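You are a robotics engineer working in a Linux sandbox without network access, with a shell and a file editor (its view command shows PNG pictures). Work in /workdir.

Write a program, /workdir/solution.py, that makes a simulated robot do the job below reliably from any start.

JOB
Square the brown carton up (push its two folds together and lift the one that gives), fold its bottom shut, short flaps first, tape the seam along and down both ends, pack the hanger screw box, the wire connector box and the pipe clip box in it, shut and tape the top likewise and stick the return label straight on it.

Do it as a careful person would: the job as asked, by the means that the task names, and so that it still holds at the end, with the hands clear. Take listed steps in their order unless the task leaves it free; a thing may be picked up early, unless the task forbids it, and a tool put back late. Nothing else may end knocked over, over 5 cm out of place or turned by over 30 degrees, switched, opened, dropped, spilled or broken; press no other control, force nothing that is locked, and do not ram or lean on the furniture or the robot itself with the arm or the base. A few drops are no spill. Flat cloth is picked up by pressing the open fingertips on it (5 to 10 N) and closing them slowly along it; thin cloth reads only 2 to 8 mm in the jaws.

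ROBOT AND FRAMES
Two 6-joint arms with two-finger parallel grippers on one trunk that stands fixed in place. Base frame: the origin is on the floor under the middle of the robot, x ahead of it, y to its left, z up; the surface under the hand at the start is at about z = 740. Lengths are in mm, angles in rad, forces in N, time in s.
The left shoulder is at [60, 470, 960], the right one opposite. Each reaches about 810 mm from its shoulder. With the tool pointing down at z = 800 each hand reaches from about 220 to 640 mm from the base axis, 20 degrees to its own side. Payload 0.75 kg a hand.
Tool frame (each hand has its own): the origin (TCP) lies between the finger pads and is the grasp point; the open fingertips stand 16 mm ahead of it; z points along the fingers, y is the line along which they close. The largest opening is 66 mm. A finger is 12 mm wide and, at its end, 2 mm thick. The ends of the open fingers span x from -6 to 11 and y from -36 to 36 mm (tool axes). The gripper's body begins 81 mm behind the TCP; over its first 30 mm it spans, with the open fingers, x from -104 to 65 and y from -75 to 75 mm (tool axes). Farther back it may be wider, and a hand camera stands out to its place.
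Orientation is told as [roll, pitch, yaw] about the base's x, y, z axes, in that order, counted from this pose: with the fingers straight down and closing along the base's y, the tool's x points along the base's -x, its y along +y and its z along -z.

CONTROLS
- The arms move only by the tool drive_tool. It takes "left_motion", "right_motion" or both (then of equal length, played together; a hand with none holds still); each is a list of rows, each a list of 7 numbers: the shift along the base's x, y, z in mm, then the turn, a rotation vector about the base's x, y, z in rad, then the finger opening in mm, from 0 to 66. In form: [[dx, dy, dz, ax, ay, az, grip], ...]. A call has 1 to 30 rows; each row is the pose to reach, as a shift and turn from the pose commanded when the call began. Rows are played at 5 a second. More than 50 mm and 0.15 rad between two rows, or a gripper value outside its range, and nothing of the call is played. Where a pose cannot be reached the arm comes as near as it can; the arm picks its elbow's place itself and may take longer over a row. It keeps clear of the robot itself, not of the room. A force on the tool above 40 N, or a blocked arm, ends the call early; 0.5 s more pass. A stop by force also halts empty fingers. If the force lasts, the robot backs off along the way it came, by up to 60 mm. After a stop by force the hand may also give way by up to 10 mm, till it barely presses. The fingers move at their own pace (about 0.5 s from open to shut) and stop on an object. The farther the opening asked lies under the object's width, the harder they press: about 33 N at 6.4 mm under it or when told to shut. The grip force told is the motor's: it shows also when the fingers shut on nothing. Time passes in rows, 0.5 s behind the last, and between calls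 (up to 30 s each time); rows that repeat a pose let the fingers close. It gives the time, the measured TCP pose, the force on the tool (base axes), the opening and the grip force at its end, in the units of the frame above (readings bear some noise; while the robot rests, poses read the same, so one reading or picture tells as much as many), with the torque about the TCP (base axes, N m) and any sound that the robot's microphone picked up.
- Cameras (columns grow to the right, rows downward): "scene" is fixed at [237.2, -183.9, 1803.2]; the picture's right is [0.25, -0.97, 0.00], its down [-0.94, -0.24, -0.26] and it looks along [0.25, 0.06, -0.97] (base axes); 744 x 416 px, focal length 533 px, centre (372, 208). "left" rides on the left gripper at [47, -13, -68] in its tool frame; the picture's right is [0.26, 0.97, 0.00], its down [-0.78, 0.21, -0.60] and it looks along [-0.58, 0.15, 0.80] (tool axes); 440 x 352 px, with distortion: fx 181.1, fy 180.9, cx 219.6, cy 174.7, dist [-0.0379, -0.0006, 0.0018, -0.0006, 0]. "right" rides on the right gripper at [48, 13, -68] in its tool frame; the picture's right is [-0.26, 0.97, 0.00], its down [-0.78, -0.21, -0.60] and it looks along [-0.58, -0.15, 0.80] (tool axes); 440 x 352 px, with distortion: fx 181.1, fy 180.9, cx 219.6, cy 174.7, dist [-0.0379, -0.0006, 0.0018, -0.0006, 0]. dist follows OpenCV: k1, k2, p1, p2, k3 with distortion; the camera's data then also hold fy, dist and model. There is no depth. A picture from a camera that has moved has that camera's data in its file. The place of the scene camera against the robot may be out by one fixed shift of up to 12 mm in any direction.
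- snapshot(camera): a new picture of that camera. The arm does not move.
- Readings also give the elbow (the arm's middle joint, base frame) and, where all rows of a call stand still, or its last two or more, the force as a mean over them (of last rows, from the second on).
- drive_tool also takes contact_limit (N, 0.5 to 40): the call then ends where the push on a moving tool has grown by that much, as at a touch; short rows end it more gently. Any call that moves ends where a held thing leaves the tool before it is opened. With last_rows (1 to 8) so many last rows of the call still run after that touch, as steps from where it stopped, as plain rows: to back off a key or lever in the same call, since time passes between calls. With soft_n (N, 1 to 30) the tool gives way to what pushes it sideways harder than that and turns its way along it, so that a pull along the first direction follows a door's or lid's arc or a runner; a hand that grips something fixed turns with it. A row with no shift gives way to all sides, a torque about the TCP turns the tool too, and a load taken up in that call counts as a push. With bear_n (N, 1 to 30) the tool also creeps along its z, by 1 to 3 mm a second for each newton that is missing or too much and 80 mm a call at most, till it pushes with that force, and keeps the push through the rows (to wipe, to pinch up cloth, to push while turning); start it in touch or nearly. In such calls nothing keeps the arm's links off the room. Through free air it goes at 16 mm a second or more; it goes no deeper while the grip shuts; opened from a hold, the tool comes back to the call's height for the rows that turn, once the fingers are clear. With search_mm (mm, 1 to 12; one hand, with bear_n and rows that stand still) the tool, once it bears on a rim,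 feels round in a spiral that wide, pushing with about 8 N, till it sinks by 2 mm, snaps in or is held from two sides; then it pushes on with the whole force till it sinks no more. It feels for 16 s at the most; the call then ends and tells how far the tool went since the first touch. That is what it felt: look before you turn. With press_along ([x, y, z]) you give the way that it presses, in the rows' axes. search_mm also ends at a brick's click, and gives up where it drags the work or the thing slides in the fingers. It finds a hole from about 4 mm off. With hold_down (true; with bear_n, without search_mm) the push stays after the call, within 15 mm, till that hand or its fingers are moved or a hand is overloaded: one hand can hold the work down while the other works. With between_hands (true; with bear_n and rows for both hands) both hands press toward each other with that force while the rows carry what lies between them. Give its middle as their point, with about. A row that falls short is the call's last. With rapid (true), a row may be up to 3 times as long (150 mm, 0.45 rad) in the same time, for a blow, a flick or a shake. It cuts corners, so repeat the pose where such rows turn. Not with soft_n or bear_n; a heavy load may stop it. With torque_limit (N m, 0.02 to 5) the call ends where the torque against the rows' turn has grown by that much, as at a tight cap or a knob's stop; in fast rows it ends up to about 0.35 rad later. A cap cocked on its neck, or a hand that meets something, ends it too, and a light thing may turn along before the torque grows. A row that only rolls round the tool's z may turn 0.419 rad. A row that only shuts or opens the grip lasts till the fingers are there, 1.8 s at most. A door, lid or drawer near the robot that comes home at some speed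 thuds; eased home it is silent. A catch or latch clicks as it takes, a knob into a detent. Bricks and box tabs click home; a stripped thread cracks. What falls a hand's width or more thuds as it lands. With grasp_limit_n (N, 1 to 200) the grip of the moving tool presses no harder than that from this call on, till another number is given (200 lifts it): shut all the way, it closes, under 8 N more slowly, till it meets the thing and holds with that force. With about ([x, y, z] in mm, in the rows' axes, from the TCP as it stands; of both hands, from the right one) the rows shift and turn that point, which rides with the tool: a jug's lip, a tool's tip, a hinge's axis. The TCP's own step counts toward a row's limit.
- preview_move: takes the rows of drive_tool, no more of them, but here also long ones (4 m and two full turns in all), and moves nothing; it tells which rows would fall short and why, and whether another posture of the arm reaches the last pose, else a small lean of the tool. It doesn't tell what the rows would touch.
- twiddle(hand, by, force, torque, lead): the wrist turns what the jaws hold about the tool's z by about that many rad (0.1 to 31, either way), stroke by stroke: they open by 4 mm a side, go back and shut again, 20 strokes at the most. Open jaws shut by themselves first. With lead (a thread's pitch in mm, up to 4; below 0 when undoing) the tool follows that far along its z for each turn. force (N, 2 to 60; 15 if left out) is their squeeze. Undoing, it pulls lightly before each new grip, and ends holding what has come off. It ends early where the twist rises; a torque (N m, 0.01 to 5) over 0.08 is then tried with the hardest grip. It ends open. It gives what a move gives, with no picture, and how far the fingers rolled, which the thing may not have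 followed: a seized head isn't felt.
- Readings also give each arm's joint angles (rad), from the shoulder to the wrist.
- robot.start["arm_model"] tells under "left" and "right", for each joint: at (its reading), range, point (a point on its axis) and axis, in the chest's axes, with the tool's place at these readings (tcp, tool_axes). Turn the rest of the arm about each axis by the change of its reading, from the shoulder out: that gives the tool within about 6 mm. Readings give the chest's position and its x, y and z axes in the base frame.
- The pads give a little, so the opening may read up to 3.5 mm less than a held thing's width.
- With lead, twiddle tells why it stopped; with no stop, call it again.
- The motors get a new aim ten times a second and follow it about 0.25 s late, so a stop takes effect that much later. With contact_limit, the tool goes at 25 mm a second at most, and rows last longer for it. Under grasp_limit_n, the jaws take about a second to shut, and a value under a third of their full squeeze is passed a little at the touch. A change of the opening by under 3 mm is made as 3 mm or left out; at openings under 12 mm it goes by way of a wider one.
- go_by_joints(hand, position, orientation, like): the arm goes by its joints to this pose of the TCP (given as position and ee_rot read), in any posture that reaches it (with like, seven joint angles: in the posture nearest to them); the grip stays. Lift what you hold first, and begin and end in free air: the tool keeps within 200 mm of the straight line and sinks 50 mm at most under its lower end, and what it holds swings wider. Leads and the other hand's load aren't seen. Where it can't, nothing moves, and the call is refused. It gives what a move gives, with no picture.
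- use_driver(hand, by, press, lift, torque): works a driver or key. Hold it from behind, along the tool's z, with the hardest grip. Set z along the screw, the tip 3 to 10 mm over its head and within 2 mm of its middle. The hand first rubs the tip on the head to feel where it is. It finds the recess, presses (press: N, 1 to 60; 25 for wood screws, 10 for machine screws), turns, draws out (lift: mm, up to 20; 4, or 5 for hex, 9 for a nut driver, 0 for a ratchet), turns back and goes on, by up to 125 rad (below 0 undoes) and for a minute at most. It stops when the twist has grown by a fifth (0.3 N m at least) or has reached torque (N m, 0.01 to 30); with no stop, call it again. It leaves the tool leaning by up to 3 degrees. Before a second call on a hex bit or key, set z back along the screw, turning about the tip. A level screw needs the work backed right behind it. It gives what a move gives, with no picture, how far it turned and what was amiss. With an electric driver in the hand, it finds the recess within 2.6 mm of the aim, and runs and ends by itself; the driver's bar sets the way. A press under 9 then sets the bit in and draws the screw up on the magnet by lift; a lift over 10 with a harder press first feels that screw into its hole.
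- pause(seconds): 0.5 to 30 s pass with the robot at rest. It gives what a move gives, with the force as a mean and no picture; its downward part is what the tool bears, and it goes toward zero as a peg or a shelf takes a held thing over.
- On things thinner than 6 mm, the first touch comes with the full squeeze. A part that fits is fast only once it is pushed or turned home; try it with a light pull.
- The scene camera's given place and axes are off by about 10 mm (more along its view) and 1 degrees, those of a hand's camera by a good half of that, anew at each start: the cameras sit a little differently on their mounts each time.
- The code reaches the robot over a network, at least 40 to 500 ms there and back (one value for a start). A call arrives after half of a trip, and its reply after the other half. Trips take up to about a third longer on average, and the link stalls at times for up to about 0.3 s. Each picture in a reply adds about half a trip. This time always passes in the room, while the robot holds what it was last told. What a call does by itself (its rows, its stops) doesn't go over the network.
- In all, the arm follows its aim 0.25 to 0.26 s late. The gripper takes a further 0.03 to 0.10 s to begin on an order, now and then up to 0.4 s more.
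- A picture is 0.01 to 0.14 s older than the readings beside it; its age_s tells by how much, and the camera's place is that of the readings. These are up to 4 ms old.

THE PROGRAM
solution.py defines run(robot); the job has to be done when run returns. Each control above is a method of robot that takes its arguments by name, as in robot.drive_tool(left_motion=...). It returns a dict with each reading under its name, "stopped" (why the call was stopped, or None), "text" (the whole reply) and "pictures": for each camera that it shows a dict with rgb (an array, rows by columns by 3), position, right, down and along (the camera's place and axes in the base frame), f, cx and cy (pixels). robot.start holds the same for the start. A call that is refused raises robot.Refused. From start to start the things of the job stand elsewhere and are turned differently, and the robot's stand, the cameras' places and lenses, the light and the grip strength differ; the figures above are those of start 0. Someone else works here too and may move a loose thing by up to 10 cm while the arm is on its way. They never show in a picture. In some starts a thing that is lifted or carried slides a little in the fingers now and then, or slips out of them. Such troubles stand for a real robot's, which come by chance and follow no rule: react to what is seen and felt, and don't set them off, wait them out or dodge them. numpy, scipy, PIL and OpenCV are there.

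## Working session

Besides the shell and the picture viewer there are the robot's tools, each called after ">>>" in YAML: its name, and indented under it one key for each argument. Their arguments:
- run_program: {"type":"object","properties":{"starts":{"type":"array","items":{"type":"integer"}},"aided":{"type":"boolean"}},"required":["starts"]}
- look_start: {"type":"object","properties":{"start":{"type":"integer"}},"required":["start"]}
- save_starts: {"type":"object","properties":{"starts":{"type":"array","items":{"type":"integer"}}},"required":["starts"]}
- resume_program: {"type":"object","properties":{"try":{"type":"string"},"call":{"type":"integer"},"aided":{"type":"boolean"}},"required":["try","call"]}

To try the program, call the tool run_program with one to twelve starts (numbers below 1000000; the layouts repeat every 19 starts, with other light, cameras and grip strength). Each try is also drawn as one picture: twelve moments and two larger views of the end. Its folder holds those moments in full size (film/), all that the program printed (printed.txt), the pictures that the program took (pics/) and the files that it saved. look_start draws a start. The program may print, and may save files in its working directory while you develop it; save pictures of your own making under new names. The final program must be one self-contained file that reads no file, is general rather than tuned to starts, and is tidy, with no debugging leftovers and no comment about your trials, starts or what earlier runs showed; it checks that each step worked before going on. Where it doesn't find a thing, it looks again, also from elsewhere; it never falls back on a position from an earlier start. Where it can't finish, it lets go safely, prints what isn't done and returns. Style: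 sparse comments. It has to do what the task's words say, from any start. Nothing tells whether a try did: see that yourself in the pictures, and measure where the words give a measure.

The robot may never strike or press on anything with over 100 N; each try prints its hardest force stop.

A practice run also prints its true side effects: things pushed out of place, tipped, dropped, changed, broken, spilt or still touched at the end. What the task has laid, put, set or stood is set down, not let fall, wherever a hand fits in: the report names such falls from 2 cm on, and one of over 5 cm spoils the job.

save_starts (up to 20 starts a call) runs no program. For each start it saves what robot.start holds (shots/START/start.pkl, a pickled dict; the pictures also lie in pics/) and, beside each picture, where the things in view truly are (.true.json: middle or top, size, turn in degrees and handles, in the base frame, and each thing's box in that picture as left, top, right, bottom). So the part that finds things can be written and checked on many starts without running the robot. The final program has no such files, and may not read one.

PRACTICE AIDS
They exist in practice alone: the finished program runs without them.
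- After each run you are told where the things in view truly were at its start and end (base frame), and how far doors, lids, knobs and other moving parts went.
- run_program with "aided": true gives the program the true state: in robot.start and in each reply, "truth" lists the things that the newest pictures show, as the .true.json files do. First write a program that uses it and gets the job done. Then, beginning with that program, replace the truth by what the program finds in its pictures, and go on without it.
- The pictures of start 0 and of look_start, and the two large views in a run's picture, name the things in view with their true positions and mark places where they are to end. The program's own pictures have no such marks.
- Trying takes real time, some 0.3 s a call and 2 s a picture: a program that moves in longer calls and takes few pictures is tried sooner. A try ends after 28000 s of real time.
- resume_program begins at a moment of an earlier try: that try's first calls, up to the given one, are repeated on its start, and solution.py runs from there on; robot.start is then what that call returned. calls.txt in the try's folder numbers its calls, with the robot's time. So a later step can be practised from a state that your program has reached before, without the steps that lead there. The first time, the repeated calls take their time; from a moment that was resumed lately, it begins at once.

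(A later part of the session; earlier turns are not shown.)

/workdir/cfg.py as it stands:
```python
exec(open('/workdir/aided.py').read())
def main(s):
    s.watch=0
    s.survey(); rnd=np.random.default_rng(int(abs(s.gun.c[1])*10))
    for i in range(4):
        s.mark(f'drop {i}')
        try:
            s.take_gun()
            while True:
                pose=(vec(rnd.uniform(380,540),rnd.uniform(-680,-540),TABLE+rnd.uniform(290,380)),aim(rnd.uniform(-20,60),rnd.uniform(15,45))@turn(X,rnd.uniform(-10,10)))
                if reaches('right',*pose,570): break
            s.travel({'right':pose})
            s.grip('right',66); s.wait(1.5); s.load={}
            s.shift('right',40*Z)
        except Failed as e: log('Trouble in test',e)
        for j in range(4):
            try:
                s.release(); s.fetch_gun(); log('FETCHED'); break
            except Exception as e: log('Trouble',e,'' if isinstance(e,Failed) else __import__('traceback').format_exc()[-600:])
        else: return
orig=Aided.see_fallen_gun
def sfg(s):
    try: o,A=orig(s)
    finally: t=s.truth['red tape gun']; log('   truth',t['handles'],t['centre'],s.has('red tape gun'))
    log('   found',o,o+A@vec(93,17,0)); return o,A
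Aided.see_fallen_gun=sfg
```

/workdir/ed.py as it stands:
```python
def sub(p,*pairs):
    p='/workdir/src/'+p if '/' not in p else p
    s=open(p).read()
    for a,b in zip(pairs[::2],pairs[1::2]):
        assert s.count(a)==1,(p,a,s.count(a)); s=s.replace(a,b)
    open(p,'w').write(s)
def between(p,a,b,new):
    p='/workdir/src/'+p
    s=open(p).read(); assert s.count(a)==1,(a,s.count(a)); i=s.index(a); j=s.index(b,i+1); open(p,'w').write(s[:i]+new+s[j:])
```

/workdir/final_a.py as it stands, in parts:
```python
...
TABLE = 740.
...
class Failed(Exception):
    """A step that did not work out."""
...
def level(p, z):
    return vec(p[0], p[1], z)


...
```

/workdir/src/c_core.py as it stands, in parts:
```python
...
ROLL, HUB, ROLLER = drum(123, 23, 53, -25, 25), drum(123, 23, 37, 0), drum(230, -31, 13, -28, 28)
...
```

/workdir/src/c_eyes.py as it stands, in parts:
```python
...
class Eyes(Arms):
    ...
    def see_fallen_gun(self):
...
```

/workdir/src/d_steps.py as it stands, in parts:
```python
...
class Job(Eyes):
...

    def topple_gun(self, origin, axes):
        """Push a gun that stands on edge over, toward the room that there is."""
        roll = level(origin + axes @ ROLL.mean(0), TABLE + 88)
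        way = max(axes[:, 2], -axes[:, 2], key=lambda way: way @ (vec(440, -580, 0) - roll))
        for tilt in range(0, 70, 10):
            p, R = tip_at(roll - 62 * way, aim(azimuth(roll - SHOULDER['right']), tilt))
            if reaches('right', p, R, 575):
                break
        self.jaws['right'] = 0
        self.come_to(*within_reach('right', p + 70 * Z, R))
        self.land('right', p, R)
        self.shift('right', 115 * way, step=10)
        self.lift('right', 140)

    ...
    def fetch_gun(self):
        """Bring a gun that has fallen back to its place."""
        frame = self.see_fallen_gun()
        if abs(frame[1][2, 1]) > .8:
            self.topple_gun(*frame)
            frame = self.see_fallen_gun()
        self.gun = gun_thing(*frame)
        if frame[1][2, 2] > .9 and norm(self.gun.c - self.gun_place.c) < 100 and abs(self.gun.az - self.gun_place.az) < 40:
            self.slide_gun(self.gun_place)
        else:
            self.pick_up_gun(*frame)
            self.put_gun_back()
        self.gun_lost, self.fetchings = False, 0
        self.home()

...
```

```bash
cd /workdir; cat src/a_base.py; cat src/e_run.py; cat build.py; cat cfg_full.py; cat stub_solution.py
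```

```text
"""Erect, tape, pack, shut and label a carton with two arms (mm, degrees, N)."""
import itertools
import math

import cv2
import numpy as np
from scipy.optimize import least_squares

X, Y, Z = np.eye(3)
HANDS = ('left', 'right')
SIDE = {'left': 1, 'right': -1}
DOWN = np.diag([-1., 1, -1])
TABLE = 740.
TIP, WRIST = 16., 199.7
UPPER, FORE, CRANK = np.hypot(300, 60), 300., np.arctan2(60, 300)
RANGE = np.array([[-3.05, 3.05], [-1.81, 1.22], [.04, 3.1], [-3.05, 3.05], [.1, 2.19], [-3.05, 3.05]])
SHOULDER = {h: np.array([60., 470 * SIDE[h], 960]) for h in HANDS}


class Failed(Exception):
    """A step that did not work out."""


# ---------------------------------------------------------------- geometry

def vec(*a):
    return np.array(a, float)


def norm(v):
    return float(np.linalg.norm(v))


def unit(v):
    return v / np.linalg.norm(v)


def sin(a):
    return np.sin(np.radians(a))


def cos(a):
    return np.cos(np.radians(a))


def wrap(a, period=360):
    return (a + period / 2) % period - period / 2


def heading(a):
    return vec(cos(a), sin(a), 0)


def azimuth(v):
    return np.degrees(np.arctan2(v[1], v[0]))


def level(p, z):
    return vec(p[0], p[1], z)


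def rotation(v):
    return cv2.Rodrigues(np.array(v, float))[0]


def turn(axis, a):
    return rotation(axis * np.radians(a))


def rotvec(R):
    v = vec(R[2, 1] - R[1, 2], R[0, 2] - R[2, 0], R[1, 0] - R[0, 1]) / 2
    s, c = norm(v), (np.trace(R) - 1) / 2
    return v * np.arctan2(s, c) / s if s > 1e-9 else cv2.Rodrigues(R)[0].ravel()


def aim(az, tilt, roll=0):
    """Tool that points down, swung up by tilt toward az; at roll 0 its camera is underneath."""
    return turn(Z, az) @ turn(-Y, tilt) @ DOWN @ turn(Z, roll)


def tip_at(p, R):
    return p - TIP * R[:, 2], R


def joints(hand, p, R):
    """Joint angles for a tool pose; a pose too far away gets the stretched arm."""
    w = p - WRIST * R[:, 2] - SHOULDER[hand]
    d = np.clip(norm(w), 30, UPPER + FORE - .01)
    waist, rise = np.arctan2(w[1], w[0]), np.arctan2(norm(w[:2]), w[2])
    upper = rise - np.arccos((d * d + UPPER ** 2 - FORE ** 2) / (2 * d * UPPER)) - CRANK
    fore = rise + np.arccos((d * d + FORE ** 2 - UPPER ** 2) / (2 * d * FORE))
    M = (rotation(Z * waist) @ rotation(Y * fore)).T @ R
    return vec(waist, upper, fore - upper, np.arctan2(M[1, 2], M[0, 2]),
               np.arccos(np.clip(M[2, 2], -1, 1)), np.arctan2(M[2, 1], -M[2, 0]))


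def tool_pose(hand, q):
    p, R = SHOULDER[hand], np.eye(3)
    links = (0 * Z, vec(60, 0, 300), FORE * Z, 0 * Z, 0 * Z, WRIST * Z)
    for axis, link, a in zip((Z, Y, Y, Z, Y, Z), links, q):
        R = R @ rotation(axis * a)
        p = p + R @ link
    return p, R


def offset_pose(hand, pose, offsets):
    """The pose with every joint turned on by its offset."""
    q = joints(hand, *pose)
    (p0, R0), (p1, R1) = tool_pose(hand, q), tool_pose(hand, q + offsets)
    return pose[0] + p1 - p0, R1 @ R0.T @ pose[1]


def stretch(hand, p, R):
    return norm(p - WRIST * R[:, 2] - SHOULDER[hand])


def reaches(hand, p, R, limit=592):
    q = joints(hand, p, R)
    return stretch(hand, p, R) < limit and np.all(q > RANGE[:, 0] + .06) and np.all(q < RANGE[:, 1] - .06)


def within_reach(hand, p, R, limit=596):
    """The pose, drawn level toward the shoulder as far as the arm needs."""
    w = p - WRIST * R[:, 2] - SHOULDER[hand]
    over = norm(w[:2]) - np.sqrt(max(limit ** 2 - w[2] ** 2, 0))
    return p - max(over, 0) * unit(level(w, 0)), R


def blend(a, b, t):
    return a[0] + t * (b[0] - a[0]), rotation(t * rotvec(b[1] @ a[1].T)) @ a[1]


def row_count(a, b, step, swing):
    return max(1, int(np.ceil(max(norm(b[0] - a[0]) / step, norm(rotvec(b[1] @ a[1].T)) / swing))))


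# ---------------------------------------------------------------- moving

HOME = {'left': (vec(290, 470, 1090), DOWN), 'right': (vec(260, -570, 1090), DOWN)}


class Arms:
    """Keeps track of the commanded poses and turns poses into rows; the joints' offsets are allowed for."""

    def __init__(self, robot):
        self.robot, self.read = robot, robot.start
        self.errors = {h: np.zeros(12) for h in HANDS}
        self.cmd = {h: self.pose(h) for h in HANDS}
        self.jaws = {h: 66. for h in HANDS}
        self.sounds, self.unsure, self.stopped = [], set(), None

    def call(self, control, **args):
        reply = getattr(self.robot, control)(**args)
        if 'left_position' in reply:
            self.read = reply
        if reply.get('heard'):
            self.sounds.append(str(reply['heard']))
        return reply

    def wait(self, seconds):
        self.call('pause', seconds=seconds)

    def as_read(self, hand, pose):
        return offset_pose(hand, pose, -self.errors[hand][:6])

    def as_true(self, hand, pose):
        return offset_pose(hand, pose, self.errors[hand][:6])

    def reading(self, hand):
        r, p, y = self.read[hand + '_ee_rot']
        return vec(*self.read[hand + '_position']), rotation(Z * y) @ rotation(Y * p) @ rotation(X * r) @ DOWN

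    def pose(self, hand):
        return self.as_true(hand, self.reading(hand))

    def tip(self, hand):
        p, R = self.pose(hand)
        return p + TIP * R[:, 2]

    def opening(self, hand):
        return self.read[hand + '_opening']

    def force(self, hand):
        return vec(*self.read[hand + '_ft_force'])

    def sync(self, *hands):
        for h in hands:
            self.cmd[h] = self.pose(h)
            self.unsure.add(h)

    def play(self, paths, **options):
        """Drive through lists of read poses, one a row after the first; False if the robot stopped short."""
        now = {h: path[0] for h, path in paths.items()}
        for i in range(1, max(map(len, paths.values())), 30):
            part = {h: path[i:i + 30] for h, path in paths.items()}
            rows = {h + '_motion': [[*map(float, p - now[h][0]), *map(float, rotvec(R @ now[h][1].T)), float(self.jaws[h])]
                                    for p, R in part[h]] for h in part}
            reply = self.call('drive_tool', **rows, **options)
            self.stopped = reply['stopped']
            if self.stopped or any('out of reach' in key for key in reply):
                self.sync(*part)
                return False
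            for h in part:
                p, R = part[h][-1]
                if 'bear_n' in options and 'between_hands' not in options:
                    d = unit(vec(*options['press_along']))
                    p = p + d * ((self.reading(h)[0] - p) @ d)
                    self.unsure.add(h)
                now[h] = p, R
                self.cmd[h] = self.as_true(h, now[h])
        return True

    def go(self, ways, step=35, swing=.12, rest=0, **options):
        """Straight lines through the given poses of each hand, in step with each other."""
        ways = {h: [self.as_read(h, pose) for pose in [self.cmd[h]] + (way if isinstance(way, list) else [way])]
                for h, way in ways.items()}
        paths = {h: way[:1] for h, way in ways.items()}
        for k in range(1, max(len(way) for way in ways.values())):
            legs = {h: (way[min(k - 1, len(way) - 1)], way[min(k, len(way) - 1)]) for h, way in ways.items()}
            n = max(row_count(*leg, step, swing) for leg in legs.values())
            for h, leg in legs.items():
                paths[h] += [blend(*leg, j / n) for j in range(1, n + 1)]
        return self.play({h: path + path[-1:] * rest for h, path in paths.items()}, **options)

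    def shift(self, hand, by, **options):
        p, R = self.cmd[hand]
        return self.go({hand: within_reach(hand, p + by, R)}, **options)

    def lift(self, hand, height):
        """Up, and in from full stretch, where the elbow's friction would read as a great force."""
        p, R = self.cmd[hand]
        return self.go({hand: within_reach(hand, p + height * Z, R, 562)}, step=20)

    def travel(self, ways):
        """Through free air, evenly in the joints, so that no joint runs into its stop, but never sagging below the straight way."""
        paths = {}
        for h, way in ways.items():
            paths[h], a = [], joints(h, *self.cmd[h])
            wrist = vec(*self.read[h + '_joint angles'][4:]) * (-SIDE[h], 1, -SIDE[h])
            a[3:] = wrist + min((wrap(q - wrist, 2 * np.pi) for q in (a[3:], a[3:] * (1, -1, 1) + (np.pi, 0, np.pi))), key=norm)
            for goal in way if isinstance(way, list) else [way]:
                b = joints(h, *within_reach(h, *goal))
                fine = [tool_pose(h, a + t * (b - a)) for t in np.linspace(0, 1, 13)]
                n = max(row_count(u, v, 44 / 12, .135 / 12) for u, v in zip(fine, fine[1:]))
                for t in np.arange(1, n + 1) / n:
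                    p, R = tool_pose(h, a + t * (b - a))
                    paths[h].append(within_reach(h, level(p, max(p[2], (1 - t) * fine[0][0][2] + t * fine[-1][0][2])), R, 600))
                a = b
        if not self.go(paths, step=49, swing=.148):
            raise Failed('an arm was stopped on its way')

    def home(self, *hands):
        self.travel({h: HOME[h] for h in hands or HANDS})
        for h in self.unsure & set(hands or HANDS):
            self.call('go_by_joints', hand=h, position=list(HOME[h][0]), orientation=[0, 0, 0])
            self.cmd[h] = self.as_true(h, HOME[h])
            self.unsure.remove(h)

    def settle(self, goals, tolerance=2.5, tries=2):
        """Take out the lag of the soft joints."""
        for _ in range(tries):
            off = {h: goal[0] - self.pose(h)[0] for h, goal in goals.items()}
            if max(map(norm, off.values())) < tolerance:
                break
            self.go({h: within_reach(h, self.cmd[h][0] + off[h] * min(1, 30 / (norm(off[h]) + .1)),
                                     goals[h][1] @ self.pose(h)[1].T @ self.cmd[h][1], 603) for h in goals})

    def land(self, hand, p, R):
        """Come down to a pose from above, allowing for the lag that shows on the way."""
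        self.go({hand: within_reach(hand, p + 36 * Z, R)}, step=22)
        for _ in range(2):
            off = p - self.pose(hand)[0]
            if norm(off) > 4:
                self.shift(hand, off, step=12)

    def grip(self, hand, width, force=200, rows=3):
        self.jaws[hand] = width
        self.go({hand: self.cmd[hand]}, rest=rows, grasp_limit_n=force)

    def press(self, hand, force, along=-Z, tries=5, **options):
        """Creep until the tool bears on something with that force."""
        for _ in range(tries):
            before = self.pose(hand)[0]
            self.go({hand: self.cmd[hand]}, rest=9, bear_n=force, press_along=list(map(float, along)), **options)
            if (self.pose(hand)[0] - before) @ along < 2:
                return True
        return False

    def track(self, ways, lead=None, most=.18, **options):
        """Follow poses one call each, leading with the waist by as much as it lags."""
        lead = lead or dict.fromkeys(ways, 0.)
        for poses in zip(*ways.values()):
            goals = dict(zip(ways, poses))
            swung = {h: within_reach(h, SHOULDER[h] + rotation(Z * lead[h]) @ (p - SHOULDER[h]),
                                     rotation(Z * lead[h]) @ R, 602) for h, (p, R) in goals.items()}
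            if not self.go(swung, **options):
                break
            for h, (p, R) in goals.items():
                arm = level(p - SHOULDER[h], 0)
                lead[h] = np.clip(lead[h] + .9 * (p - self.pose(h)[0]) @ np.cross(Z, arm) / (arm @ arm), -most, most)
        return lead
def run(robot):
    job = Job(robot)
    steps = job.steps()
    for i, (_, *step) in enumerate(steps):
        if not job.persist(*step):
            job.give_up()
            print('Not done: ' + '; '.join(words for words, *_ in steps[i:]) + '.')
            return
    print('The carton is packed, taped and labelled.' + ' The tape gun is not back in its place.' * job.gun_lost)
"""Concatenate src into one file, without the debugging lines."""
import re,glob,sys,ast
text='\n\n'.join(open(f).read() for f in sorted(glob.glob('/workdir/src/[a-z]_*.py')))
out=[l for l in text.split('\n') if not re.match(r'\s*(log|self\.(mark|gst|gpose|lab))\(',l)]
text='\n'.join(out); ast.parse(text)
assert not re.search(r'\b(log|mark|gst|gpose|lab|I)\(',text.replace('np.log(','')), re.findall(r'.*\b(?:log|mark|gst|gpose|lab|I)\(.*',text.replace('np.log(',''))
open(sys.argv[1],'w').write(text); print(len(out),'lines')
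exec(open('/workdir/aided.py').read())
def main(s):
    s.watch=1
    whole(s,int(s.stepname[0]) if s.stepname[:1].isdigit() else 0)
import sys
sys.path.insert(0, '/workdir')
from dev import run
```

```bash
cd /workdir; cat > /tmp/e1.py <<'E'
from ed import *
sub('src/d_steps.py',
"def topple_gun(self, origin, axes):","def topple_gun(self, origin, axes, height):",
"roll = level(origin + axes @ ROLL.mean(0), TABLE + 88)","roll = level(origin + axes @ ROLL.mean(0), TABLE + height)",
"""        frame = self.see_fallen_gun()
        if abs(frame[1][2, 1]) > .8:
            self.topple_gun(*frame)
            frame = self.see_fallen_gun()
""","""        for height in 97, 101, 93, None:
            frame = self.see_fallen_gun()
            if abs(frame[1][2, 1]) < .8:
                break
            if height is None:
                raise Failed('the tape gun stays on edge')
            self.topple_gun(*frame, height)
""")
E
PYTHONPATH=.:$PYTHONPATH python3 /tmp/e1.py; sed -n '/def fetch_gun/,/def let_hang/p' src/d_steps.py; python3 build.py final_b.py; python3 -c "import final_b; print('ok')"; python3 -m pyflakes final_b.py 2>&1 | head; sed -n '/^class Job/,/def clear_table/p' src/d_steps.py | head -150
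```

```text
    def fetch_gun(self):
        """Bring a gun that has fallen back to its place."""
        for height in 97, 101, 93, None:
            frame = self.see_fallen_gun()
            if abs(frame[1][2, 1]) < .8:
                break
            if height is None:
                raise Failed('the tape gun stays on edge')
            self.topple_gun(*frame, height)
        self.gun = gun_thing(*frame)
        if frame[1][2, 2] > .9 and norm(self.gun.c - self.gun_place.c) < 100 and abs(self.gun.az - self.gun_place.az) < 40:
            self.slide_gun(self.gun_place)
        else:
            self.pick_up_gun(*frame)
            self.put_gun_back()
        self.gun_lost, self.fetchings = False, 0
        self.home()

    def let_hang(self, hand, along, *cameras):
2394 lines
ok
python3.13: No module named pyflakes
class Job(Eyes):
    def __init__(self, robot):
        super().__init__(robot)
        self.load, self.gun_place, self.gun_lost = {}, None, False
        self.label_hold, self.label_laid = None, False
        self.tolerated = self.tapings = self.fetchings = self.attempt = 0
        self.held = np.zeros(4)
        self.flaps_taped = False

    def withdraw(self, **ways):
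        """Take hands off the work and out of the picture."""
        self.sync(*ways)
        self.go({h: within_reach(h, self.cmd[h][0] + by, self.cmd[h][1]) for h, by in ways.items()}, step=25)
        self.home(*ways)

    def persist(self, step, *args):
        """Every step begins with a look, so after a mishap the hands let go and it is done again."""
        for self.attempt in range(12):
            try:
                if self.attempt:
                    self.release()
                step(*args)
                return True
            except Exception as trouble:
                print(f'Trouble: {trouble}.')
                log('' if isinstance(trouble, Failed) else __import__('traceback').format_exc()[-700:])
        return False

    def give_up(self):
        """Let go of everything; what cannot be put back in its place is set down where it is."""
        if not self.persist(self.release):
            for hand in self.load:
                self.press(hand, 8, tries=8)
                self.grip(hand, 66)
                self.shift(hand, 100 * Z)

    def holds(self, hand):
        return self.jaws[hand] == 0 and self.opening(hand) > 12

    def check_load(self):
        for hand, thing in self.load.items():
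            if not self.holds(hand):
                raise Failed(f'the {thing} slipped from the fingers')

    def release(self):
        """Take the hands off the work, and set down what they carry."""
        self.sync(*HANDS)
        self.load = {h: thing for h, thing in self.load.items() if self.holds(h)}
        empty = [h for h in HANDS if h not in self.load]
        for h in empty:
            if self.jaws[h] + 1.5 < self.opening(h):
                self.grip(h, min(66, self.opening(h) + 25))
        for h in self.load:
            self.lift(h, max(130, ON_BOTTOM + 230 - self.pose(h)[0][2]))
        if empty:
            self.withdraw(**{h: max(0, 1010 - self.tip(h)[2]) * Z - 25 * level(self.pose(h)[1][:, 2], 0) for h in empty})
        for h, thing in list(self.load.items()):
            if thing in BOXES:
                self.put_box(h, thing, self.free_spot(thing, lambda box: self.parking(box) + norm(box.c - SHOULDER[h]) * (h == 'right')))
            else:
                self.put_gun_back()
            self.home(h)

    def obstacles(self, *but):
        return [self.feeder, *gun_parts(self.gun)] + [box for name, box in self.boxes.items() if name not in but]

    # ---- boxes

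    def box_grasp(self, hand, name, packing=False, box=None):
        """The most upright reachable grasp across a box that keeps clear of the other things, or the one for packing."""
        box, others, best = box or self.boxes[name], self.obstacles(name), None
        tilts, leans, ahead = (0, 10, -10, 20, -20, 30, -30, 38, -38), (0, 6, -6, 12, -12), 0
        if packing:
            tilts, leans, ahead = [PACKING[name]['tilt']], [0], PACKING[name]['ahead']
        if packing or self.carton.c[2] == ON_BOTTOM:
            k = self.places['top']
            others.append(Thing(k.at(0, 15), k.az, (LENGTH + 8 + packing, WIDTH + 38 + packing, 190)))
        for half, tilt, lean in itertools.product((0, 180), tilts, leans):
            p = level(box.c + ahead * heading(box.az + half), TABLE + box.size[2] - GRIP_DEPTH)
            R = aim(box.az + half, tilt) @ turn(X, lean)
            if reaches(hand, p, R) and reaches(hand, p + 70 * Z, R):
                gap = hand_gap(p, R, others)
                cost = (abs(tilt) + 3 * abs(lean) + 4 * abs(joints(hand, p, R)[5]) + 8 * max(0, 4 - gap)
                        + max(0, stretch(hand, p, R) - 560))
                if (best is None or cost < best[0]) and gap > (0 if packing else -2):
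                    best = cost, (p, R)

    def pick_box(self, hand, name, packing=0):
        """Lift a box; gives the height of the tool over its underside, or None if this hand cannot take it."""
        for _ in range(5):
            self.jaws[hand] = 66
            grasp = self.box_grasp(hand, name, packing)
            if grasp is None:
                return None
            p, R = grasp
            self.travel({hand: [within_reach(hand, p + 170 * Z, R, 575), (p - 72 * R[:, 2], R)]})
            if not self.see_box(hand, name):
                continue
            grasp = self.box_grasp(hand, name, packing)
            if grasp is None or norm(grasp[0] - p) > 25 or norm(rotvec(grasp[1] @ R.T)) > .5:
                self.shift(hand, 100 * Z)
                continue
            p, R = grasp
            self.go({hand: (p + 28 * Z + self.cmd[hand][0] - self.pose(hand)[0], R)}, step=20)
            self.settle({hand: (p + 28 * Z, R)}, 1.5)
            if self.shift(hand, -28 * Z, step=10, contact_limit=18):
                self.settle({hand: (p, R)}, 4, 1)
                self.grip(hand, 0, 20, 5)
                height = self.pose(hand)[0][2] - TABLE
                if self.opening(hand) > BOXES[name][1] - 9 and self.lift(hand, 80) and self.holds(hand):
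                    self.load[hand] = name
                    return height
                if self.holds(hand):
                    self.go({hand: (p, R)}, step=10)
                self.grip(hand, 66)
            self.lift(hand, 100)

    def put_box(self, hand, name, place):
        size = BOXES[name]
        R = self.cmd[hand][1]
        turns = [turn(Z, wrap(place.az - self.boxes[name].az + half)) @ R for half in (0, 180)]
        p = level(place.c, TABLE + size[2] - GRIP_DEPTH)
        R = min(turns, key=lambda R: 9 * (not reaches(hand, p, R)) + abs(joints(hand, p, R)[5]) + max(0, stretch(hand, p, R) - 555) / 10)
        height = TABLE + 190 if self.carton.c[2] < ON_BOTTOM else ON_BOTTOM + 230
        self.travel({hand: [within_reach(hand, level(self.cmd[hand][0], height), self.cmd[hand][1], 525),
                            within_reach(hand, level(p, height - 6), R, 570)]})
        self.go({hand: [within_reach(hand, p + up * Z, R, 590) for up in (90, 20)]}, step=25)
        self.settle({hand: (p + 14 * Z, R)}, 4, 1)
        self.shift(hand, (p[2] - 2 - self.pose(hand)[0][2]) * Z, step=7)
        self.check_load()
        self.grip(hand, 66)
        del self.load[hand]
        self.shift(hand, 60 * Z)
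        self.lift(hand, 60)
        self.boxes[name] = Thing(level(place.c, TABLE), place.az, size)

    def free_spot(self, name, cost, awkward=lambda box: 0):
        """The cheapest place for a box with room for the fingers round it."""
        edge, left_edge = self.edges
        spots = [Thing((x, y, TABLE), az, BOXES[name]) for x in np.arange(max(edge, 230) + 40, 640, 15)
                 for y in np.arange(left_edge - 42, -150, -15) for az in (0, 90)]
        best = None
        for score, box in sorted(((cost(box), box) for box in spots), key=lambda pair: pair[0]):
            if best and score > best[0]:
                break
            rim = box.outline()
            if rim[:, 0].min() > edge + 12 and rim[:, 1].max() < left_edge - 12:
                fingers = np.array([box.at(e, f) for e in (-25, 25) for f in (-48, 48)])
                score += 4 * max(0, 20 - min(t.distance(np.r_[rim, fingers]).min() for t in self.obstacles(name))) ** 2
```

```bash
cd /workdir; cp -r src src_bak_2125; cp cfg_full.py cfg.py; cp final_b.py solution.py
```

```text
(no output)
```

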